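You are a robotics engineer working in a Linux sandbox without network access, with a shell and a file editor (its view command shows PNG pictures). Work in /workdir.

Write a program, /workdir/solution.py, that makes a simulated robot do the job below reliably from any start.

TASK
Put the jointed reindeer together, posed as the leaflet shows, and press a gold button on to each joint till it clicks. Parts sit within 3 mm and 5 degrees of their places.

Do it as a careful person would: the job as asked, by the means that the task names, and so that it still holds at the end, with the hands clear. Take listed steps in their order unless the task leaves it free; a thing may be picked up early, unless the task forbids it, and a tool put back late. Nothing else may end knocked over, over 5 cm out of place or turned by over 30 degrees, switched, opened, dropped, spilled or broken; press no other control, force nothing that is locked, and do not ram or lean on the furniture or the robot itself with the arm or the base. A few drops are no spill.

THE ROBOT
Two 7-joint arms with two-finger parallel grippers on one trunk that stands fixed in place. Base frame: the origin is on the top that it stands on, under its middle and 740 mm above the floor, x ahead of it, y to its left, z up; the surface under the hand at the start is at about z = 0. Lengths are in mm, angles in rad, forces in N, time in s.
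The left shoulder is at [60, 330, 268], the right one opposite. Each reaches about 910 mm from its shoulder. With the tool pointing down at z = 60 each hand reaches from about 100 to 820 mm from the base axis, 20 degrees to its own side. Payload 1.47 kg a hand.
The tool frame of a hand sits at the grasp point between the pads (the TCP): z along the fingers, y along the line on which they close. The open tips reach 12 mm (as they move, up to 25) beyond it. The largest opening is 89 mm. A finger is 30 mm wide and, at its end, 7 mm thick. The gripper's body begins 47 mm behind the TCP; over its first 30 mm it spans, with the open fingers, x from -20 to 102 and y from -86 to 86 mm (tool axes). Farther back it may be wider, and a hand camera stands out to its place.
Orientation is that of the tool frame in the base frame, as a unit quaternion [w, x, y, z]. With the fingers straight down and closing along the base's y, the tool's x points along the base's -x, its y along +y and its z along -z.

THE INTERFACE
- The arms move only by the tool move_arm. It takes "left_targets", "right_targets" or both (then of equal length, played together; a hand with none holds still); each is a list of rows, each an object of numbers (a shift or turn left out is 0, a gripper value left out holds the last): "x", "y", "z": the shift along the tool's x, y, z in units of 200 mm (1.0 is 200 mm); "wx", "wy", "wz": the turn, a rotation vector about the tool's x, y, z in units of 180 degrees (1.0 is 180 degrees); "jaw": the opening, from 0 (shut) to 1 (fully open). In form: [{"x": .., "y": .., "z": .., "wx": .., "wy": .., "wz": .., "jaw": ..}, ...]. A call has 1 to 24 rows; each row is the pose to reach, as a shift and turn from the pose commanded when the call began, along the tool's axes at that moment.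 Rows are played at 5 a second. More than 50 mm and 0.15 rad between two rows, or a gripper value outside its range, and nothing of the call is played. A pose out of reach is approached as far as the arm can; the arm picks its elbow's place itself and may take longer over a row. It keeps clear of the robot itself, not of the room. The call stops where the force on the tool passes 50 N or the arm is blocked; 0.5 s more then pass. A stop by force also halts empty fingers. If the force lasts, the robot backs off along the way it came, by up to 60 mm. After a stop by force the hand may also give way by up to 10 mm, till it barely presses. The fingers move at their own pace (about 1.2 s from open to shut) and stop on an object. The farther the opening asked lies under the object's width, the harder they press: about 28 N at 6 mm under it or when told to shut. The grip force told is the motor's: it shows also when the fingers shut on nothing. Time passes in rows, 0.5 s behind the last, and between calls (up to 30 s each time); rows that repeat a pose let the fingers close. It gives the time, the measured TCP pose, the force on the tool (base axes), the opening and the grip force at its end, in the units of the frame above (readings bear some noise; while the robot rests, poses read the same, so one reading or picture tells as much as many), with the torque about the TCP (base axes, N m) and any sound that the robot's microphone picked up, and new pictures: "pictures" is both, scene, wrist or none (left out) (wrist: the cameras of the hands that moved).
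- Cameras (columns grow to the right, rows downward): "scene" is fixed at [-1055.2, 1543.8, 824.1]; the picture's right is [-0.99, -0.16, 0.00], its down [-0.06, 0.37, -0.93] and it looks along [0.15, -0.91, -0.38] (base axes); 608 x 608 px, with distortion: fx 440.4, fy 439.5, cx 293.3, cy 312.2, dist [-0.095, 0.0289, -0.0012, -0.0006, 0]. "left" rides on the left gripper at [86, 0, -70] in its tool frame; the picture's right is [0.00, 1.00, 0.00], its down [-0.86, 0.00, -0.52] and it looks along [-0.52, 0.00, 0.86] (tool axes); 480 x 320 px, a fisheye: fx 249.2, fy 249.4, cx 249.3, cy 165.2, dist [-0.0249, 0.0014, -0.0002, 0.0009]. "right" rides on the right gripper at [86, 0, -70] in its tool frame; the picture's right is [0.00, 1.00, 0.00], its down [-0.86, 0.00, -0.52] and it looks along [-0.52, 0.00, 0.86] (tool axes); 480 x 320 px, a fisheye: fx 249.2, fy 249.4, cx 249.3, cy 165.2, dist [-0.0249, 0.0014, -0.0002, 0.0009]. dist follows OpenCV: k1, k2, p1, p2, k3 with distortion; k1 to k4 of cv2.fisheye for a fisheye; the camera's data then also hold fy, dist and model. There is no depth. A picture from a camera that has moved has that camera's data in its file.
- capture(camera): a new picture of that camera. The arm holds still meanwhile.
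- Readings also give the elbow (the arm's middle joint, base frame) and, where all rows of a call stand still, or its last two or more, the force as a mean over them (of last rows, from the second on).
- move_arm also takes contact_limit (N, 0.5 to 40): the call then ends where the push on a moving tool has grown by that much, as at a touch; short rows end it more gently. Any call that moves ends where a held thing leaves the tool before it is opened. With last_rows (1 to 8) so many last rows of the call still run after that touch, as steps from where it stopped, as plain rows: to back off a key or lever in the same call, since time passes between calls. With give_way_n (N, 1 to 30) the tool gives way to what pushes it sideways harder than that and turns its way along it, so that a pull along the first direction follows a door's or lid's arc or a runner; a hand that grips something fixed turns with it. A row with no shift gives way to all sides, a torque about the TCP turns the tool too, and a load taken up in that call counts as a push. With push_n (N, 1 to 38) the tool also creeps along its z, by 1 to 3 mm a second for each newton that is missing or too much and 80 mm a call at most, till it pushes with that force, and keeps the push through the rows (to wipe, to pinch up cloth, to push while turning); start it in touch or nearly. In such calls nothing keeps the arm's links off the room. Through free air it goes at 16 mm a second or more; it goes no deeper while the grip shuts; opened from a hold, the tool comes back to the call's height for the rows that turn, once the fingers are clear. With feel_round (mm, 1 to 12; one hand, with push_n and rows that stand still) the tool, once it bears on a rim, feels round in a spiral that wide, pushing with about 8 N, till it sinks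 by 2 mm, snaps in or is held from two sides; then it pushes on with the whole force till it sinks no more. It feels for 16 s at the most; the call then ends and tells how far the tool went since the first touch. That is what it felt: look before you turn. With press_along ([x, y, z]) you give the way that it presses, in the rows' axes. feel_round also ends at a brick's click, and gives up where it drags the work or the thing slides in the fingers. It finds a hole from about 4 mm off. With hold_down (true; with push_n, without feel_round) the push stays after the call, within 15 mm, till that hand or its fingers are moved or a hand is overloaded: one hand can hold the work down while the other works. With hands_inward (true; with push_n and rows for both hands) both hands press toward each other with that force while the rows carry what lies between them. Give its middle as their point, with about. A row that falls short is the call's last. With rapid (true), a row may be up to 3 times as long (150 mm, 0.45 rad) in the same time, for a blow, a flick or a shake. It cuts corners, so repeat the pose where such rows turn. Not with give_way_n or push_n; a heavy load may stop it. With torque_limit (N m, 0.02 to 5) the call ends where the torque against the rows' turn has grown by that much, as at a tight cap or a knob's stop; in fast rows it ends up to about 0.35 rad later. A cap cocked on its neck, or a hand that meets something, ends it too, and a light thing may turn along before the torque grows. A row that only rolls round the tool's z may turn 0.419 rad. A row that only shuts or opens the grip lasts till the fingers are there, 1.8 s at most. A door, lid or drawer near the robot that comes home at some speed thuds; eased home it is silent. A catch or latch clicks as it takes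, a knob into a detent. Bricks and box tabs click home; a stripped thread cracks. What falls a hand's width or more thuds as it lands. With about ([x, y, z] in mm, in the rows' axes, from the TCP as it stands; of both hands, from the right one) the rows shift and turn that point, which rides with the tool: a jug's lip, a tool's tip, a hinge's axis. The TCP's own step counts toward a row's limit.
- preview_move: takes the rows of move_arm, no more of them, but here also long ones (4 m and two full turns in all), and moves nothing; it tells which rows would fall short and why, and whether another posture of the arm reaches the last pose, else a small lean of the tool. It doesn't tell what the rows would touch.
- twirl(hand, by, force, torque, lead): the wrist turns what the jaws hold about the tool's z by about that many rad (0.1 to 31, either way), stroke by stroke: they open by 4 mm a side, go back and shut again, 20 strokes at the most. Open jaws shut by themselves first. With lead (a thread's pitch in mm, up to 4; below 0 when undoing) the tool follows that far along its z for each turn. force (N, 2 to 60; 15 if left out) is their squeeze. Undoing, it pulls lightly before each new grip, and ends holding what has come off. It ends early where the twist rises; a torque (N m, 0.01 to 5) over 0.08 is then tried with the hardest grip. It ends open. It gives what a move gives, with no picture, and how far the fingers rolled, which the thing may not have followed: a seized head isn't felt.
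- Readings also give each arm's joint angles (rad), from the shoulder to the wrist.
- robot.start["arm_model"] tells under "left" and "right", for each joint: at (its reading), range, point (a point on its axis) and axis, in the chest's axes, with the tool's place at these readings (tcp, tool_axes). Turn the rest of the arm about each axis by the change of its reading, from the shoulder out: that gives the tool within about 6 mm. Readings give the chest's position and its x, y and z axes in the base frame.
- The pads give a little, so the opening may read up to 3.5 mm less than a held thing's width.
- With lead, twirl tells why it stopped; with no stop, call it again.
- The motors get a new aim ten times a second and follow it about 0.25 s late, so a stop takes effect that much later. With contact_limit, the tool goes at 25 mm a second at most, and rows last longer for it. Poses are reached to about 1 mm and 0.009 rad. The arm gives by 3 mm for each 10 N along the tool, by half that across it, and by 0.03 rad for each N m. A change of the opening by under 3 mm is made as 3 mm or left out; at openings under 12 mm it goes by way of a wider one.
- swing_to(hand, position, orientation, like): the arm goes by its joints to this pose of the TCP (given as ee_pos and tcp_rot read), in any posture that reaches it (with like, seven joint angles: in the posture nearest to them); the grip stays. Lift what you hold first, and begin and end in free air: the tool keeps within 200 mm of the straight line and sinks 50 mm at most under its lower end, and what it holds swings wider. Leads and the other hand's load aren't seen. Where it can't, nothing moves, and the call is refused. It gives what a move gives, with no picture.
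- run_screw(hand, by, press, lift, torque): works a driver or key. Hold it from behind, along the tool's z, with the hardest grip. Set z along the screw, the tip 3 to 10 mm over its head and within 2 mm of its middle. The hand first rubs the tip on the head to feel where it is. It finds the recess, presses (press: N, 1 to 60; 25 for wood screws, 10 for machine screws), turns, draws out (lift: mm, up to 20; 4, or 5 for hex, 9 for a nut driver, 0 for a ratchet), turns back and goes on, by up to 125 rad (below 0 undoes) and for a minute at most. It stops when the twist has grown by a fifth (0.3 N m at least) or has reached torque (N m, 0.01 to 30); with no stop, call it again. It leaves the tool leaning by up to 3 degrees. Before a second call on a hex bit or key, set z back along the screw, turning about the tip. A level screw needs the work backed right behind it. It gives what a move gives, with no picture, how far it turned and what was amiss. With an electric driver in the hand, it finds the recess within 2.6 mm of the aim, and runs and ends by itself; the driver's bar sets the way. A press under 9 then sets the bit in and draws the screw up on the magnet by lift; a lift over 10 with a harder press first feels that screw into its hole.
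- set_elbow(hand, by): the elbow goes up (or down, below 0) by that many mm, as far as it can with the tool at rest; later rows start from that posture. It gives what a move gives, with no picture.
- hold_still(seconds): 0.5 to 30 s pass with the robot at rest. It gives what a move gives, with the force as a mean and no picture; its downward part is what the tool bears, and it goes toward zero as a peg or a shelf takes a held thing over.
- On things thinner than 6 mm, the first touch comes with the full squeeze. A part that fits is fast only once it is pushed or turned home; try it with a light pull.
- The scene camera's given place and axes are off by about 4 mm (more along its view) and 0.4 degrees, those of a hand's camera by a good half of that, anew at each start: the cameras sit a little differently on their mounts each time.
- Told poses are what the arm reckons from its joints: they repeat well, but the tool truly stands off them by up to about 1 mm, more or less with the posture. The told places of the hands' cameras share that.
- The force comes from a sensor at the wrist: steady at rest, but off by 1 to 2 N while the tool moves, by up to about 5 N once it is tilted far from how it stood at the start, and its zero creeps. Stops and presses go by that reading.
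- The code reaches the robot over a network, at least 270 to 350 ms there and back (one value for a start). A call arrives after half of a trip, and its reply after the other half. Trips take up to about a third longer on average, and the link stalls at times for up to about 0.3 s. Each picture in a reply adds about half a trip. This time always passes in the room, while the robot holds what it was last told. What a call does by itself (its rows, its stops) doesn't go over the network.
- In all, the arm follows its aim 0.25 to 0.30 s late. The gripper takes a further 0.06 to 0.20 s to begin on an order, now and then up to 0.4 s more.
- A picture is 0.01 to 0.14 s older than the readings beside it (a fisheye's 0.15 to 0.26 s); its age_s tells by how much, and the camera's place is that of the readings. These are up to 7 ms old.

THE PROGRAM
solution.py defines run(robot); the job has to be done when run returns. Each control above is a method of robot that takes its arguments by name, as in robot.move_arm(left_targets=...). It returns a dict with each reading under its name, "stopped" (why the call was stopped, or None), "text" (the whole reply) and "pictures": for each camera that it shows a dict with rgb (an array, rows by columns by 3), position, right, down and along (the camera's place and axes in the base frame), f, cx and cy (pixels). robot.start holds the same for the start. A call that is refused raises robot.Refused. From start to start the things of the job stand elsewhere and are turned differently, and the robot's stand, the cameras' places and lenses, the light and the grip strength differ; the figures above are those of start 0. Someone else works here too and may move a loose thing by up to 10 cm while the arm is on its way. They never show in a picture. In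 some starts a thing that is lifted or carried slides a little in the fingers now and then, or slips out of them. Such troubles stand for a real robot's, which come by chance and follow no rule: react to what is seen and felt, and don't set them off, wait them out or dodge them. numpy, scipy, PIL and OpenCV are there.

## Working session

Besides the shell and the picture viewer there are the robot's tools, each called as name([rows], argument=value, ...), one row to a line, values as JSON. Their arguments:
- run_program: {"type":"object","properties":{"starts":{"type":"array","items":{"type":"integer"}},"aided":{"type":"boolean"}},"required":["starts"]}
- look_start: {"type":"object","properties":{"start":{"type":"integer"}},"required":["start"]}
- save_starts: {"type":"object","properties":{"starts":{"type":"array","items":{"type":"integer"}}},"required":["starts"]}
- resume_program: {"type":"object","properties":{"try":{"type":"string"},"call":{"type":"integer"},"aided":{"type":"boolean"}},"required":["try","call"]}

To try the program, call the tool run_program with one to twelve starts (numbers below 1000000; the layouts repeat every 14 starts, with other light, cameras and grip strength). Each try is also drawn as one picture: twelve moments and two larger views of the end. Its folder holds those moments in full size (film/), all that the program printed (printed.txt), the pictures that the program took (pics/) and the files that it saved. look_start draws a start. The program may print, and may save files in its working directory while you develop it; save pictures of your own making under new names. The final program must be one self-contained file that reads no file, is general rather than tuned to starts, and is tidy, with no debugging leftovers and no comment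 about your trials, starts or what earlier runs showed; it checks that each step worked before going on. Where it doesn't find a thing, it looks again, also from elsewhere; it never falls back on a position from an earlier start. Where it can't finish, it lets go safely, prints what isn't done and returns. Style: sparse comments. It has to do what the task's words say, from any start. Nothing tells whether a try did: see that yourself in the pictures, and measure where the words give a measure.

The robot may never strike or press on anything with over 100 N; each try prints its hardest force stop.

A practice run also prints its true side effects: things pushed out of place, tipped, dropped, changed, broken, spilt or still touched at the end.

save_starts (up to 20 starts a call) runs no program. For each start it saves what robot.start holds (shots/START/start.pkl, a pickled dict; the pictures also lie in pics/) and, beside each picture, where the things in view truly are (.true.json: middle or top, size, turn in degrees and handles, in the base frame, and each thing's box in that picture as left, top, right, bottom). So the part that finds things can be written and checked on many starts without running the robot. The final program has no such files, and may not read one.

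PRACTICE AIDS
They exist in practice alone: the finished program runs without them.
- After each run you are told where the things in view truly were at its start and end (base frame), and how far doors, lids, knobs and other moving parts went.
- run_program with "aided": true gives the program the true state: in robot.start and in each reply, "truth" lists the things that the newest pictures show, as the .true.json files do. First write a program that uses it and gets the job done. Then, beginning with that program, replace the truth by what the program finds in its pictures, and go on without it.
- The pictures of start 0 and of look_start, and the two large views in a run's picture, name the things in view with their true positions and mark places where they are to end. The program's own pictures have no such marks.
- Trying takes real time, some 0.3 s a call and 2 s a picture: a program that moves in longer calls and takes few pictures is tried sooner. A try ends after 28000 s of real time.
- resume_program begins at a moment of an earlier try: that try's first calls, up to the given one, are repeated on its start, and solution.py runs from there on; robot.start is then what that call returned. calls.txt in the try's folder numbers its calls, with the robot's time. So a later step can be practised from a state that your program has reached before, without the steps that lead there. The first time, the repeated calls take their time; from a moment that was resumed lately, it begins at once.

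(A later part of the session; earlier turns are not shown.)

```bash
cd /workdir/dev; cat shapes.py; cat arm.py; cat dbg0.py; cat build.py
```

```text
import numpy as np
DRAWINGS = {'body': ([('brown',
            [(-64.76, 17.6, 16.16), (-49.02, 1.67, 33.76), (-49.11, 19.83, 15.91), (2.44, -0.13, 34.12), (29.98, 19.96, 16.45), (60.92, 17.56, 17.78),
             (46.74, 1.61, 34.86), (-59.87, 2.48, 23.01), (57.68, 3.97, 23.79), (-25.09, -0.06, 33.07), (25.0, -0.01, 33.02)])],
          [('white', [(-28.47, 10.2, 12.13), (16.6, 9.96, 11.81), (16.53, 40.0, 12.03), (-28.44, 40.0, 11.94)]),
           ('red', [(-28.77, 9.98, 8.12), (16.42, 10.05, 8.41), (16.49, 40.0, 8.39), (-28.51, 40.0, 8.42)]),
           ('gold', [(-6.11, 29.58, 0.0), (-12.5, 9.97, 0.0), (-1.47, 17.13, 0.0)]), ('gold', [(-16.18, 22.05, 0.0), (4.34, 22.13, 0.0), (-6.06, 13.65, 0.0)]),
           ('gold', [(-5.72, 29.16, 0.0), (0.47, 9.81, 0.0), (-11.06, 17.54, 0.0)])]),
 'head': ([('cream', [(18.47, 59.98, 3.1), (12.65, 74.89, 3.11)]), ('cream', [(12.37, 74.53, 3.57), (16.27, 91.6, 3.07)]),
           ('cream', [(13.18, 73.87, 3.15), (0.33, 81.86, 3.02)]), ('cream', [(30.95, 60.02, 3.12), (35.77, 74.46, 3.09)]),
           ('cream', [(36.29, 74.57, 3.23), (33.31, 91.44, 3.12)]), ('cream', [(35.19, 72.75, 3.13), (47.18, 81.74, 3.0)]),
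           ('brown', [(-0.03, 0.04, 14.05), (20.91, 43.32, 14.0)]), ('brown', [(24.14, 43.79, 17.95), (51.92, 36.73, 10.08)]),
           ('brown', [(13.19, 52.54, 5.02), (0.34, 57.67, 5.52), (-6.86, 58.89, 2.02)]), ('black', [(59.18, 40.68, 4.93)])],
          [('cream', [(51.01, 34.69, 10.94)]), ('black', [(59.18, 40.68, 4.93)]), ('white', [(30.17, 48.77, 4.19)]), ('black', [(31.44, 48.8, 2.0)]),
           ('green', [(-8.07, 26.02, 3.97), (25.08, 10.17, 4.05)]), ('gold', [(14.98, 14.79, 3.53)]), ('hole', [(-0.06, -0.03, 2.76)])]),
 'tail': ([('cream', [(0.03, 0.15, 11.1), (-1.97, 26.14, 10.72), (4.36, 43.3, 3.43)])], [('white', [(3.92, 44.29, 13.5)]), ('hole', [(-0.01, -0.05, 2.73)])]),
 'hind leg': ([('green', [(-0.12, 0.06, 12.99), (2.7, -21.82, 11.18)]), ('green', [(2.85, -21.79, 11.05), (-7.29, -51.78, 8.13)]),
               ('green', [(-7.42, -51.03, 8.09), (-3.86, -80.03, 7.66)]),
               ('dark', [(-11.52, -81.21, 0.0), (5.3, -81.42, 0.0), (8.84, -92.29, 0.0), (-11.71, -92.25, 0.0)])],
              [('white', [(-20.0, -20.5, 2.72), (20.0, -20.67, 2.62)]), ('white', [(-20.0, -33.49, 2.7), (20.0, -33.7, 2.54)]),
               ('white', [(-20.0, -46.58, 2.6), (20.0, -46.7, 2.56)]), ('white', [(-20.0, -59.62, 2.63), (20.0, -59.61, 2.61)]),
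               ('white', [(-20.0, -72.55, 2.54), (20.0, -72.77, 2.68)]), ('hole', [(-0.14, -0.05, 2.66)])]),
 'foreleg': ([('red', [(-0.02, 0.18, 11.94), (1.37, -47.73, 8.49)]), ('red', [(1.89, -46.77, 8.71), (-0.44, -80.86, 7.76)]),
              ('dark', [(-8.65, -81.27, 0.0), (7.99, -81.51, 0.0), (11.76, -92.43, 0.0), (-8.71, -92.26, 0.0)])],
             [('white', [(-20.0, -20.28, 2.66), (20.0, -20.77, 2.67)]), ('white', [(-20.0, -33.46, 2.72), (20.0, -33.74, 2.65)]),
              ('white', [(-20.0, -46.67, 2.68), (20.0, -46.68, 2.61)]), ('white', [(-20.0, -59.58, 2.63), (20.0, -59.81, 2.62)]),
              ('white', [(-20.0, -72.63, 2.64), (20.0, -72.75, 2.61)]), ('hole', [(-0.02, -0.02, 2.66)])])}
COLOURS = dict(brown=(184, 118, 66), red=(190, 62, 55), green=(82, 130, 78), white=(230, 218, 205), gold=(205, 155, 60),
               cream=(240, 210, 168), dark=(80, 58, 48), black=(55, 52, 52), hole=(50, 35, 25), brass=(170, 125, 65), mat=(108, 113, 119))
THICK, REST, CELL = 4., 12., 2.
LEVEL = (3, 3, 0.01, 1e-4, 1e-4, 0.06)
FREE = (3, 3, 3, 0.08, 0.08, 0.08)
MAT_SIZE = np.array([420., 860.])
NEAR = np.array([250., 480.])

# Part, and its peg and angle in the body's frame, in the leaflet's order.
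JOINTS = [('hind leg', -57.0, -15.1, -22.4), ('hind leg', -22.1, -18.3, -0.4), ('foreleg', 23.75, -18.45, 0.),
          ('foreleg', 58.65, -16.35, 23.7), ('tail', -64.9, 19.75, 49.3), ('head', 60.8, 19.25, -9.9)]
# Where each thing is held: x, y, the pads' direction and the width between them.
GRIPS = {'hind leg': (-2.3, -37., 74., 21.5), 'foreleg': (1., -40., 91.5, 20.3), 'tail': (-1.3, 19., 94.4, 21.5),
         'head': (8., 16.6, 64.2, 28.), 'button': (0., 0., 0., 14.)}
BUTTON_ORDER = (4, 5, 0, 1, 2, 3)
PEG, SPARE, DETOUR = 5., 13., 25.
PROBES = [(0, 0), (0, 0), (1.2, 0), (-1.2, 0), (0, 1.2), (0, -1.2), (2.4, 0), (-2.4, 0)]
from vis import *


class Trouble(Exception):
    """A step did not work."""


class Arm:
    """One arm: its readings, straight moves, planned swings and pictures."""

    def __init__(self, robot, side):
        self.robot, self.side, self.chain = robot, side, Chain(robot.start, side)
        self.other = self.home = self.thing = self.held = None
        self.parked = self.calibrated = False
        self.floor, self.fix, self.trail = 280., np.eye(4), []
        self.rng = np.random.default_rng(0)
        self.read(robot.start)
        self.aim = self.pose
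        self.mount = inv(self.pose) @ View(robot.start['pictures'][side]).told
        balls = self.balls()
        self.room = Room(np.minimum(balls[:, :2].min(0) - 80, -NEAR), np.maximum(balls[:, :2].max(0) + 80, NEAR[1]))

    def read(self, reply):
        turned = Rotation.from_quat(np.roll(reply[self.side + '_tcp_rot'], -1))
        self.pose = frame(reply[self.side + '_ee_pos'], turned.as_matrix())
        self.q, self.width = np.array(reply[self.side + '_joint angles']), reply[self.side + '_grip_width']
        self.force = np.array(reply[self.side + '_ft_force'])

    def balls(self, q=None):
        c, r, _ = self.chain.balls(self.q if q is None else q, hand_balls(self.width))
        return np.vstack([np.c_[c, r], self.chain.foot])

    def space(self, width=None, other=None):
        hand = hand_balls(width or self.width)
        if self.thing:
            load = carry(self.held, self.thing.points[::24]) + UP * (self.thing.height - 4)
            hand = np.vstack([hand, np.c_[load, [4] * len(load)]])
        return Space(self.chain, hand, np.vstack([self.other.balls(other), balls_of(MAST_SHAPE)]), self.room)

    def move(self, goal=None, width=None, step=30., hold=0, **options):
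        """Goes straight to the goal. Returns the robot's last reply."""
        goal = self.aim if goal is None else goal
        while True:
            start, way = self.aim, inv(self.aim) @ goal
            way = np.r_[way[:3, 3], spin_of(way)]
            count = int(max(norm(way[:3]) / step, norm(way[3:]) / 0.12)) + 1
            shares = np.r_[np.arange(1, count + 1) / count, [1] * hold][:24]
            jaw = {} if width is None else {'jaw': min(width / OPEN, 1.)}
            rows = [dict(zip(('x', 'y', 'z', 'wx', 'wy', 'wz'), (s * way / np.repeat([200, np.pi], 3)).tolist()), **jaw)
                    for s in shares]
            reply = self.robot.move_arm(**{self.side + '_targets': rows}, **options)
            self.read(reply)
            self.aim = start @ nudge(way * shares[-1])
            LOG(self.side, 'move', self.aim[:3, 3].round(1), 'err', (self.pose - self.aim)[:3, 3].round(1), 'f', self.force, 'w', self.width, 'clr', int(self.space().clearance(self.q)), EXTRA(reply))
            if "on the row's line" in reply['text']:
                self.aim = start @ nudge(way * ((inv(start) @ self.pose)[:3, 3] @ way[:3]) / max(way[:3] @ way[:3], 1e-6))
            elif reply['stopped'] or norm((self.pose - self.aim)[:3, 3]) > 12:
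                self.aim = self.pose
                if 'contact_limit' not in options:
                    raise Trouble(reply['stopped'] or 'the arm fell short')
            if reply['stopped'] or shares[-1] == 1:
                return reply

    def swing(self, goal, gap):
        path = self.space().route(self.q, goal, self.rng, gap, self.floor)
        if not path:
            LOG('NOROUTE', gap, self.q, goal)
            return False
        for a, b in zip(path, path[1:]):
            for q in np.linspace(a, b, int(np.abs(b - a)[:6].max() / 1.2) + 2)[1:]:
                p, R = self.chain.pose(q)
                try:
                    reply = self.robot.swing_to(hand=self.side, position=p.tolist(), like=q.tolist(),
                                                orientation=np.roll(Rotation.from_matrix(R).as_quat(), 1).tolist())
                except self.robot.Refused:
                    LOG('REFUSED', self.side, gap, self.q, q, self.width)
                    return False
                self.read(reply)
                LOG(self.side, 'swing', p.round(), q, 'dq', np.abs(self.q - q).max().round(2), 'clr', int(self.space().clearance(self.q)), EXTRA(reply))
                self.aim = self.pose if reply['stopped'] else frame(p, R)
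                if reply['stopped']:
                    raise Trouble(reply['stopped'])
        return True

    def entry(self, pose, hand):
        """A pose in free air from which the tool can go straight to the given one."""
        pose = raised(pose, max(self.floor + 10 - (carry(pose, hand[:, :3])[:, 2] - hand[:, 3]).min(), 0))
        for column, room in ((self.chain.shoulder, 135), (self.other.chain.shoulder, 115), (np.zeros(3), 125)):
            away = carry(pose, hand[:, :3])[:, :2] - column[:2]
            way = away.mean(0) / norm(away.mean(0))
            pose = flat(*way * max(room - (norm(away) - hand[:, 3]).min(), 0), 0) @ pose
        return pose

    def plans(self, options, width=None, moving=True, limit=np.inf):
        """(cost, option, poses, posture), best first, for options that are (penalty, poses to run through)."""
        space, found = self.space(width, self.other.home), []
        for index in np.argsort([penalty for penalty, _ in options], kind='stable'):
            penalty, poses = options[index]
            if penalty + 2 >= min([plan[0] for plan in found] + [limit]):
                break
            poses = [self.entry(poses[0], space.hand), *poses]
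            found += [(cost + penalty, index, poses, q) for cost, q in space.choices(poses, self.q if moving else None)]
        return sorted(found, key=lambda plan: plan[0])

    def travel(self, postures):
        """Swings to the first of the postures that it finds a way to. Returns which one that is."""
        self.retreat()
        self.parked = False
        for gap in TRAVEL_GAP + np.array([14, 30, 0, 14]):
            for index, q in enumerate(postures):
                if self.swing(q, gap):
                    return index
        raise Trouble('no way there for the %s arm' % self.side)

    def enter(self, plans, width=None):
        """Brings the tool to the first pose of the best option that it can get to. Returns which one that is."""
        self.other.park()
        self.retreat()
        if width and width < self.width - 3:
            self.move(width=width)
        LOG('plans', [(round(p[0], 1), int(p[1])) for p in plans[:4]])
        _, index, poses, _ = plans[self.travel([plan[3] for plan in plans[:4]])]
        self.trail = poses[:1]
        self.move(poses[1], width, hold=1 + int(abs((width or self.width) - self.width) / 14))
        self.trail = poses[:2]
        return index

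    def park(self):
        if self.home is not None and not self.parked:
            self.travel([self.home])
            self.parked = True

    def lower(self, goal, step=2.):
        """Goes down to the goal unless it touches something first. Returns the height that is left."""
        self.move(goal, step=step, contact_limit=3.)
        return self.pose[2, 3] - goal[2, 3]

    def retreat(self):
        while self.trail:
            pose = self.trail.pop()
            if norm((pose - self.aim)[:3, 3]) > 3:
                self.move(pose)

    def look(self):
        view = View(self.robot.capture(camera=self.side)['pictures'][self.side], self.fix)
        view.tool, view.calibrated = view.told @ inv(self.mount), self.calibrated
        view.hide_fingers(view.tool, self.width)
        view.hide_balls(np.vstack([self.space().fixed, self.chain.foot, self.balls()[:len(self.chain.link)]]))
        return view
import pickle
import time
np.set_printoptions(suppress=True, precision=2, linewidth=250)
LOGF = open('log.txt', 'w')
def LOG(*a):
    print('%5.0f' % time.process_time(), *a, file=LOGF, flush=True)
def EXTRA(d):
    return ' / '.join(l for l in d['text'].split('\n') if not l.startswith(('left_','right_','chest','head pan','truth')) and 'allow a turn' not in l)[:400]
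def PR(T): return '%s yaw %.1f tilt %s'%(T[:3,3].round(2),np.degrees(yaw_of(T)),np.degrees(T[2,:2]).round(1))
import sys,re
mods=sys.argv[1:]
local={'kin','shapes','vis','arm0','arm','eyes','job','find'}
imports=[];body=[]
for m in mods:
    lines=[]
    for l in open('/workdir/dev/'+m+'.py').read().split('\n'):
        k=re.match(r'(from|import) (\w+)',l)
        if k:
            if k.group(2) not in local and l not in imports: imports.append(l)
        else: lines.append(l)
    body.append('\n'.join(lines).strip('\n'))
imports.sort(key=lambda l:(l.startswith('from'),l))
open('/workdir/solution.py','w').write('\n'.join(imports)+'\n\n'+'\n\n\n'.join(body)+'\n')
```

```bash
cd /workdir/dev; cat job.py
```

```text
from arm import *
import collections
import functools
import itertools


def seat(joint):
    _, x, y, angle = JOINTS[joint]
    return flat(x, y, THICK, np.radians(angle))


def grip(model, heading, lean=0., bite=7.):
    """The tool's pose in a thing's frame. A leaning tool holds it near the pads' low corner."""
    x, y, along, width = GRIPS[model.name]
    R = pointing(np.radians(along) + heading, lean)
    if not lean:
        return frame((x, y, tip_reach(width) - model.height + (2.5 if model.name == 'button' else 0.6)), R)
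    level = R[:, 0] * [1, 1, 0] / np.cos(lean)
    corner = np.array([x, y, 0.8 - model.height]) - np.sign(lean) * level * bite
    return frame(corner - R @ [-15 * np.sign(lean), 0, tip_reach(width)], R)


def fingertips(tool, width, opening):
    return carry(tool, [(x, s * y, tip_reach(width)) for x in (-15, -7, 0, 7, 15) for s in (-1, 1)
                        for y in (width / 2 + 3, opening / 2 + 7)])


class Job:
    def __init__(self, robot):
        self.arms = left, right = [Arm(robot, side) for side in SIDES]
        left.other, right.other = right, left
        self.models = {model.name: model for model in [*map(Plate, DRAWINGS), Button()]}
        self.leads = {name: [] for name in self.models}
        self.figure = np.vstack([self.models['body'].area] + [carry(seat(k), self.models[joint[0]].area) for k, joint in enumerate(JOINTS)])
        self.table = self.body = None
        self.fitted, self.buttoned = set(), set()
        self.rng = np.random.default_rng(0)

    # Looking

    def survey(self):
        """Parks both arms high, and finds the mat and first leads to the things."""
        def lookout(arm, y, heading):
            side = np.sign(arm.chain.shoulder[1])
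            arm.enter(arm.plans([(8 * abs(off), [frame((295, side * y, 320), pointing(side * heading + off, 0.15))])
                                 for off in (0, -0.4, 0.4, -0.9, 0.9)], OPEN), OPEN)
            return arm.look()

        for arm in self.arms:
            arm.move(raised(arm.aim, max(310 - arm.aim[2, 3], 0)))
        views = [lookout(arm, 320, -0.6) for arm in self.arms]
        for arm in self.arms:
            arm.home, arm.parked = arm.q, True
        for y, heading in ((90, 0.5), (300, -1.5), (150, -0.8)):
            views += [lookout(arm, y, heading) for arm in self.arms]
            found = [f for view in views for f in detect(self.models['body'], view, (-100, -900), (500, 900), 3)]
            score, self.body = max(found, key=lambda f: f[0], default=(0, None))
            if score > 0.6:
                break
        else:
            raise Trouble('the body is nowhere to be seen')
        self.table = Table(views, self.body, np.array([arm.chain.shoulder[:2] for arm in self.arms] + [(0, 0)]))
        for arm in self.arms:
            arm.room, arm.floor = self.table.room, TRAVEL_FLOOR
        for name, model in self.models.items():
            for _, pose in sorted((f for view in views for f in self.loose(model, view, 0.5)), key=lambda f: f[0]):
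                self.lead(name, carry(pose, model.middle))
            LOG('## leads', name, [p[:2].round() for p in self.leads[name][::-1]])

    def lead(self, name, place):
        self.leads[name] = [other for other in self.leads[name] if norm(other[:2] - place[:2]) > 20] + [place]

    def choose(self, options, width=None):
        """The arm that is best placed for any of its options, and its plans."""
        best, chosen = np.inf, None
        for arm in sorted(self.arms, key=lambda arm: arm.parked):
            change = 2. * (arm.parked and not arm.other.parked)
            plans = arm.plans(options(arm), width, limit=best - change)
            if plans and plans[0][0] + change < best:
                best, chosen = plans[0][0] + change, (arm, plans)
        if not chosen:
            raise Trouble('out of reach')
        return chosen

    def outlooks(self, place, distance, leans=(0.54, 0.25, 0.)):
        """Options from which a hand camera has a free view of the place."""
        columns = np.vstack([balls_of(MAST_SHAPE)] + [arm.chain.foot for arm in self.arms])
        away = place[:2] - self.table.columns[self.table.off_columns(place).argmin()]
        options = []
        for heading, lean, shift in itertools.product(HEADINGS, leans, (0, 70)):
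            R = pointing(heading, lean)
            eye = place + np.r_[away, 0] / norm(away) * shift - R @ SIGHT * distance
            if gaps(np.linspace(place, eye, 12)[1:], np.zeros(11), columns[:, :3], columns[:, 3]).min() > 15:
                options.append((5 * (leans[0] - lean) + shift / 18 + self.rng.random(), [frame(eye - R @ LENS, R)]))
        return options

    def look_at(self, place, distance=200.):
        options = self.outlooks(np.r_[place[:2], 8.], distance)
        arm, plans = self.choose(lambda arm: [(cost + 6 * (not arm.calibrated), poses) for cost, poses in options], 70.)
        arm.enter(plans, 70.)
        view = arm.look()
        self.table.note(view)
        return view

    def loose(self, model, view, least):
        """(score, pose) of the things of a kind in a picture that are not part of the figure."""
        taken = [carry(self.body @ seat(k), model.middle) for k in (self.buttoned if model.name == 'button' else self.fitted)]
        out = []
        for score, pose in detect(model, view, self.table.low - 40, self.table.high + 40, 14 if model.name == 'button' else 8):
            place = carry(pose, model.middle)
            if model.name == 'button':
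                score -= 0.15 * (norm(view.tints(place + 19 * circle(16))[0]) > 0.3).mean()
            if score > least and all(norm(place[:2] - other[:2]) > 12 for other in taken):
                out.append((score, pose))
            LOG('   seen', model.name, round(score, 2), PR(pose))
        return sorted(out, key=lambda f: -f[0])

    def find(self, name):
        """A loose thing's pose, and the close picture that shows it. Where the leads give out, the whole mat is searched."""
        model, leads = self.models[name], self.leads
        spots = lattice(self.table.low + 50, self.table.high, 0., 152.).reshape(-1, 3)
        spots = sorted(spots, key=lambda spot: -norm(spot - (leads[name] or [self.body[:3, 3]])[-1]))
        for _ in range(40):
            if not leads[name] and not spots:
                break
            place = (leads[name] or spots).pop()
            try:
                view = self.look_at(place, 230. if name == 'body' else 190.)
            except Trouble:
                continue
            for score, pose in self.loose(model, view, 0.55):
                middle = carry(pose, model.middle)
                if norm(middle[:2] - place[:2]) < 40:
                    leads[name] = [other for other in leads[name] if norm(other[:2] - middle[:2]) > 20]
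                    LOG('## found', name, round(score, 2), PR(pose))
                    return pose, view
                self.lead(name, middle)
        raise Trouble('no loose %s is to be seen' % name)

    def track_body(self, view):
        pose, share, _ = locate(self.models['body'], [view], self.body, LEVEL, (10, 6, 4, 2.5, 2))
        LOG('## body', PR(pose), round(share, 2))
        if share < 0.5:
            raise Trouble('the body is not where it was')
        self.body = pose

    def track_held(self, arm, view):
        """Measures how the thing sits in the fingers, and hides it in the picture."""
        model, guess = arm.thing, view.tool @ arm.held
        if model.name == 'button':
            pose, share, _ = locate(model, [view], guess, (2, 2, 0.01, 1e-4, 1e-4, 1e-4), (6, 3, 2))
        else:
            pose, share, _ = locate(model, [view], guess, LEVEL, (12, 8, 5, 3, 2))
            slid, better, _ = locate(model, [view], pose, FREE, (10, 8, 6, 4, 3, 2))
            LOG('   free', PR(inv(pose) @ slid), round(better, 2))
            if better > share + 0.06:
                pose, share = slid, better
        LOG('## held', PR(inv(guess) @ pose), round(share, 2))
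        if share < 0.5:
            raise Trouble('the %s does not sit in the fingers as it did' % model.name)
        arm.held = inv(view.tool) @ pose
        view.hide(carry(pose, np.vstack([model.points, model.points - UP * (model.height + 1)])))

    def measure(self, joint, view):
        """By how much a part is turned from its pose in the leaflet; None unless it sits on its peg."""
        home = self.body @ seat(joint)
        model = self.models[JOINTS[joint][0]]
        droop = nudge([0, 0, 0, *np.cross(UP, model.middle) * 1.6 / (model.middle @ model.middle)])
        best = (0.55, None)
        for angle in (0, 0.12, -0.12, 0.25, -0.25, 0.4, -0.4):
            pose, share, _ = locate(model, [view], home @ flat(0, 0, 0, angle) @ droop, (0.7, 0.7, 0.1, 0.01, 0.01, 0.1), (8, 5, 3, 2))
            off = inv(home) @ pose
            if share > best[0] and norm(off[:3, 3]) < 2:
                best = share, yaw_of(off)
            LOG('## measure', joint, PR(off), round(share, 2))
            if best[0] > 0.75:
                break
        return best[1]

    def calibrate(self, arm):
        """Finds how the camera sits on its mount, from pictures of the body taken from several sides."""
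        model, views = self.models['body'], []
        options = self.outlooks(self.body[:3, 3], 150., (0.,))
        for _ in range(3):
            spread = [(cost + sum(14 * max(poses[0][:3, 0] @ v.tool[:3, 0] + 0.4, 0) ** 2 for v in views), poses) for cost, poses in options]
            arm.enter(arm.plans(spread, 70.), 70.)
            views.append(arm.look())
            self.track_body(views[-1])
        sights = [(v, model, lambda x, v=v: inv(v.pose @ nudge(x[:6])) @ self.body @ nudge(x[6:])) for v in views]
        x, share, _ = adjust(sights, (1.5, 1.5, 1.5, 0.005, 0.005, 0.005, 3, 3, 0.01, 1e-3, 1e-3, 0.05), (10, 6, 4, 2.5, 2))
        LOG('## cal', arm.side, x[:3], x[3:6] * 1000, share, [round(yaw_of(v.tool), 1) for v in views])
        if share < 0.9 - 0.04 * len(self.fitted) or norm(x[:3]) > 7:
            raise Trouble('the pictures of the body do not agree')
        arm.fix, arm.calibrated, self.body = arm.fix @ nudge(x[:6]), True, self.body @ flat(*x[6:8], 0, x[11])

    # Handling

    def grips(self, model, pose):
        """(penalty, tool's pose in the thing's frame, whether it is upright) of the ways to take a thing."""
        width = GRIPS[model.name][3]
        if model.name == 'button':
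            styles = [(0, 0., 0), (20, -0.25, 8), (20, 0.3, 8), (22, -0.42, 7), (25, -0.42, 11), (24, 0.6, 5), (28, 0.9, 4)]
            headings = np.r_[HEADINGS, HEADINGS + HEADINGS[1] / 2]
        else:
            styles, headings = [(0, 0., 0)] + [(20 + 20 * lean, s * lean, 2) for lean in (0.15, 0.3) for s in (-1, 1)], (0, np.pi)
        found = [(cost, grip(model, heading, lean, bite), not lean) for cost, lean, bite in styles for heading in headings]
        tips = np.array([fingertips(pose @ hold, width, width + SPARE) for _, hold, _ in found])
        crowd = np.maximum(5 - self.table.leeway(tips, carry(pose, model.area)), 0) * (pose[2, 3] < model.height + 8)
        on_foot = ((self.table.off_columns(tips).min(-1) < 66) & (tips[..., 2] < 11)).any(1)
        return [(cost + 4 * c.max() + 4 * c.mean() + self.rng.random(), hold, upright)
                for (cost, hold, upright), c, barred in zip(found, crowd, on_foot) if not barred]

    def placings(self, model, joint, held):
        """Options that bring a thing, held as given, on to its joint."""
        home = self.body @ seat(joint)
        if model.name != 'button':
            goals = [(0, home @ inv(held))]
        else:
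            inward = self.body[:3, 3] - home[:3, 3]
            goals = [flat(*home[:3, 3] + UP * model.height, heading) @ inv(held) for heading in HEADINGS]
            goals = [(2.5 - 2.5 * goal[:3, 0] @ inward / norm(inward), goal) for goal in goals]
        return [(cost, [raised(goal, 14), goal]) for cost, goal in goals]

    def fetch(self, name, joint):
        """Takes up a thing for a joint. One that can only be taken awkwardly is first set down in the open."""
        model, opening = self.models[name], GRIPS[name][3] + SPARE

        @functools.cache
        def later(arm, heading):
            plans = arm.plans(self.placings(model, joint, inv(grip(model, heading))), opening - 6, False) if arm.calibrated else []
            return min(plans[0][0], DETOUR) if plans else DETOUR

        def onward(arm, hold, upright):
            turned = name != 'button' and hold[:3, 0] @ grip(model, 0)[:3, 0] < 0
            return later(arm, np.pi * turned) if upright else DETOUR

        for _ in range(3):
            pose, view = self.find(name)
            self.lead(name, carry(pose, model.middle))
            grips = self.grips(model, pose)
            arm, plans = self.choose(lambda arm: [(cost + onward(arm, hold, upright), [raised(pose @ hold, 22), pose @ hold])
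                                                  for cost, hold, upright in grips], opening)
            _, hold, upright = grips[arm.enter(plans, opening)]
            self.pick(arm, model, pose, view, hold)
            if onward(arm, hold, upright) < DETOUR:
                self.track_held(arm, arm.look())
                return arm
            self.set_down(arm)
        raise Trouble('the %s cannot be brought to its place' % name)

    def pick(self, arm, model, pose, earlier, hold):
        view = arm.look()
        now, share, _ = locate(model, [view], pose, LEVEL, (12, 8, 5, 3, 2))
        LOG('## pick', model.name, PR(inv(pose) @ now), round(share, 2), PR(hold))
        if view.calibrated and earlier.calibrated and (share < 0.7 or norm(carry(now - pose, model.middle)) > 2.5):
            now, share, _ = locate(model, [earlier, view], pose, FREE, (14, 10, 8, 5, 3, 2))
            LOG('## pick free', PR(now), round(share, 2))
        if share < 0.65 or likeness(model, view, now) < 0.35 or carry(now, model.middle)[2] < model.height - 1.5:
            raise Trouble('the %s is not where it was' % model.name)
        self.clasp(arm, now @ hold, GRIPS[model.name][3])
        arm.thing, arm.held = model, inv(arm.pose) @ now
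        arm.held[1, 3] -= carry(arm.held, (*GRIPS[model.name][:2], 0))[1]
        self.leads[model.name].pop()
        self.table.taken &= (self.table.distances(carry(now, model.area)) > 8) | (now[2, 3] > model.height + 2)
        arm.move(raised(arm.aim, 22), step=10)
        arm.retreat()

    def clasp(self, arm, goal, width):
        arm.move(raised(goal, 12))
        if arm.lower(goal, 3.) > 2:
            raise Trouble('the fingers met something')
        arm.move(raised(arm.aim, goal[2, 3] - arm.pose[2, 3]))
        arm.move(width=0., hold=1)
        if abs(arm.width - width) > 4:
            arm.move(width=max(arm.width, width) + 8)
            raise Trouble('the fingers missed')

    def set_down(self, arm):
        """Lays what the arm holds on a free spot from which it is easy to take."""
        model, table = arm.thing, self.table
        size = max(norm(model.points - model.middle).max(), 24.)
        spots = table.grid[::8, ::8].reshape(-1, 3)
        figure = carry(self.body, self.figure)
        free = np.min([table.leeway(spots, figure), table.distances(figure)[table.cells(spots)], table.inset(spots) - 15], 0) - size
        reach = table.off_columns(spots)
        worker = reach[:, [other.calibrated for other in self.arms] + [False]].min(1)
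        cost = (norm(spots - arm.pose[:3, 3]) / 60 + np.maximum(15 - free, 0) + np.maximum(worker - 420, 0) / 10
                + np.maximum([185, 185, 140] - reach, 0).max(1) / 4)
        below = np.r_[model.middle[:2], -model.height]
        options = []
        for _ in range(3):
            spot = spots[cost.argmin()]
            goals = [flat(*spot[:2], 0.3, heading) @ frame(-below) @ inv(arm.held) for heading in HEADINGS]
            options += [(cost.min(), [raised(goal, 22), goal]) for goal in goals]
            cost[norm(spots - spot) < 60] = np.inf
        goal = options[arm.enter(arm.plans(options, arm.width + 8))][1][1]
        arm.lower(goal, 3.)
        self.release(arm)

    def release(self, arm):
        self.lead(arm.thing.name, carry(arm.pose @ arm.held, arm.thing.middle))
        arm.thing = None
        arm.move(width=arm.width + 7)
        arm.move(raised(arm.aim, 22), step=8, hold=1)
        arm.trail = arm.trail[:1]

    # The steps

    def make_room(self):
        """Slides the body, by one of its pegs, to where its limbs and the hands have room."""
        table, model = self.table, self.models['body']
        holds = [seat(k) @ grip(self.models[joint[0]], 0) for k, joint in enumerate(JOINTS)]
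        outline = np.vstack([self.figure[::17]] + [fingertips(hold, 22, 30) for hold in holds])
        work = np.array([T[:3, 3] for T in holds + [seat(k) for k in range(6)]])
        moves = np.mgrid[-160:161:8, -120:121:8, -4:5].reshape(3, -1).T * [1, 1, 0.12]

        def moved(points, share=1.):
            turned = points @ back(turn(2, moves[:, 2] * share) @ self.body[:3, :3])
            return turned + (self.body[:3, 3] + moves * [share, share, 0])[:, None]

        own, shape, reach = carry(self.body, model.area), moved(outline), table.off_columns(moved(work)).min(1)
        free = np.min([table.leeway(shape, own), table.inset(shape) + 10, table.off_columns(shape).min(-1) - 63], (0, 2))
        swept = np.hstack([moved(model.points[model.rim][::9], share) for share in (0.25, 0.5, 0.75)])
        cramp = np.maximum(14 - free, 0) ** 2 / 8 + (np.maximum([165, 165, 135] - reach, 0) ** 2).sum(1) / 90
        cost = (cramp + np.maximum(5 - table.leeway(swept, own).min(1), 0) * 4 + norm(moves[:, :2]) / 30
                + 4 * np.abs(moves[:, 2]) + 2.5 * moves.any(1))
        dx, dy, angle = moves[cost.argmin()]
        LOG('## room', dx, dy, angle, cost.min(), free[cost.argmin()], reach[cost.argmin()], 'stay', cost[~moves.any(1)])
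        if not (dx or dy or angle):
            return False
        target = flat(dx, dy, 0) @ self.body @ flat(0, 0, 0, angle)
        holds = [frame((x, y, tip_reach(PEG) + 2), pointing(heading)) for _, x, y, _ in JOINTS for heading in HEADINGS]
        options = [(norm(hold[:2, 3]) / 20, [raised(self.body @ hold, 22), self.body @ hold, target @ hold]) for hold in holds]
        arm, plans = self.choose(lambda arm: options * arm.calibrated, PEG + SPARE)
        hold = holds[arm.enter(plans, PEG + SPARE)]
        self.track_body(arm.look())
        self.clasp(arm, self.body @ hold, PEG)
        arm.trail = []
        arm.move(raised(target @ hold, 0.5), step=6)
        self.body = target
        arm.move(width=PEG + 10)
        arm.move(raised(arm.aim, 22), step=10)
        arm.trail = [arm.entry(arm.aim, hand_balls(arm.width))]
        return True

    def fit(self, joint):
        """Sets a part on its peg."""
        name = JOINTS[joint][0]
        arm = self.fetch(name, joint)
        arm.enter(arm.plans(self.placings(arm.thing, joint, arm.held), arm.width + 8))
        self.thread(arm, lambda: self.body @ seat(joint), 9.)
        self.release(arm)
        view = arm.look()
        self.track_body(view)
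        if self.measure(joint, view) is None:
            raise Trouble('the %s is not on its peg' % name)
        self.leads[name].pop()
        self.fitted.add(joint)

    def thread(self, arm, home, depth):
        """Lowers the held thing's hole over a peg that stands out by depth, feeling for it if need be."""
        for dx, dy in PROBES:
            view = arm.look()
            self.track_held(arm, view)
            self.track_body(view)
            goal = home() @ inv(arm.held) @ flat(dx, dy, 0)
            above = raised(goal, depth + 2.5)
            arm.move(above, hold=1)
            miss = flat(*(above - arm.pose)[:2, 3] * 0.7, 0)
            arm.move(miss @ raised(above, -1))
            left = arm.lower(miss @ raised(goal, 0.3), 1.5)
            LOG('## thread', dx, dy, left, (arm.pose - goal)[:2, 3])
            if left < 3.2:
                return goal
            arm.move(raised(arm.aim, 4), hold=1)
        raise Trouble('the %s does not go on to its peg' % arm.thing.name)

    def button(self, joint):
        """Presses a button on to a joint till it clicks."""
        arm = self.fetch('button', joint)
        options = self.placings(arm.thing, joint, arm.held)
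        goal = options[arm.enter(arm.plans(options, arm.width + 8))][1][1]
        place = inv(self.body) @ goal @ arm.held
        goal = self.thread(arm, lambda: self.body @ place, 5.)
        for push in (3.5, 2, 2, 2, 2, 2):
            heard = arm.move(raised(arm.aim, -push), step=1.2)['text'].partition('heard:')[2]
            if 'snap' in heard or 'click' in heard:
                self.buttoned.add(joint)
            LOG('## push', (arm.pose - goal)[:3, 3], arm.force, heard[:20])
            if joint in self.buttoned or arm.force[2] > 30:
                break
        arm.move(raised(arm.aim, (arm.pose - arm.aim)[2, 3] + 0.5))
        self.release(arm)
        if joint not in self.buttoned:
            raise Trouble('the button did not click')
        self.leads['button'].pop()

    def straighten(self, joint, angle):
        """Turns a part about its peg."""
        model = self.models[JOINTS[joint][0]]
        width = GRIPS[model.name][3]
        holds = [raised(grip(model, heading), -1. if 'leg' in model.name else 0.) for heading in (0, np.pi)]

        def poses(hold):
            home = self.body @ seat(joint)
            return [raised(home @ flat(0, 0, 0, angle) @ hold, 22), home @ flat(0, 0, 0, angle) @ hold, home @ hold]

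        arm, plans = self.choose(lambda arm: [(0, poses(hold)) for hold in holds] * arm.calibrated, width + 9)
        hold = holds[arm.enter(plans, width + 9)]
        self.track_body(arm.look())
        _, start, end = poses(hold)
        self.clasp(arm, start, width)
        arm.move(end, step=2)
        arm.move(width=width + 7)
        arm.move(raised(arm.aim, 22), step=8)

    def review(self):
        """Looks at the figure, and puts right whatever has shifted."""
        for _ in range(10):
            self.lead('body', self.body[:3, 3])
            self.body, view = self.find('body')
            self.track_body(view)
            angles = {joint: self.measure(joint, view) for joint in self.fitted}
            self.fitted -= {joint for joint, angle in angles.items() if angle is None} - self.buttoned
            crooked = [(joint, angle) for joint, angle in angles.items()
                       if angle and abs(angle) > np.radians(3.8 if joint in self.buttoned else 2.2)]
            reach = self.table.off_columns(self.body[:3, 3])[:2]
            for arm, distance in zip(self.arms, reach):
                if not arm.calibrated and distance <= max(reach.min(), 520):
                    self.calibrate(arm)
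            if crooked:
                self.straighten(*crooked[0])
            elif self.fitted or not self.make_room():
                return
        raise Trouble('the figure does not stay as it is posed')

    def recover(self):
        """Empties the hands and takes them back into free air."""
        for arm in self.arms:
            if arm.parked:
                continue
            if arm.thing:
                arm.move(hold=2, contact_limit=20.)
                if arm.width < 6:
                    self.lead(arm.thing.name, arm.pose[:3, 3])
                    arm.thing = None
            if arm.pose[2, 3] < 55:
                arm.move(raised(arm.aim, 20), step=8)
            arm.trail = [arm.entry(arm.aim, arm.space().hand)]
            if arm.thing:
                self.set_down(arm)

    def work(self):
        if self.table is None:
            self.survey()
        self.review()
        for joint in range(6):
            if joint not in self.fitted:
                self.fit(joint)
        for joint in BUTTON_ORDER:
            if joint not in self.buttoned:
                self.review()
                if len(self.fitted) < 6:
                    raise Trouble('a part has come off')
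                self.button(joint)
        self.review()

    def undone(self):
        return ([JOINTS[k][0] for k in range(6) if k not in self.fitted]
                + ['button on the ' + JOINTS[k][0] for k in range(6) if k not in self.buttoned])


def run(robot):
    job, done, failures = Job(robot), False, collections.Counter()
    while not done and failures[len(job.undone())] < 8:
        try:
            if failures:
                job.recover()
            job.work()
            done = True
        except (Trouble, robot.Refused) as trouble:
            print('Trying again:', trouble)
            LOG('## TROUBLE', trouble)
            failures[len(job.undone())] += 1
    for step in [job.recover] * (not done) + [arm.park for arm in job.arms]:
        try:
            step()
        except (Trouble, robot.Refused) as trouble:
            print('While clearing the hands:', trouble)
    print('The reindeer is finished.' if done else 'Not done: ' + ', '.join(job.undone() or ['the pose']))
```

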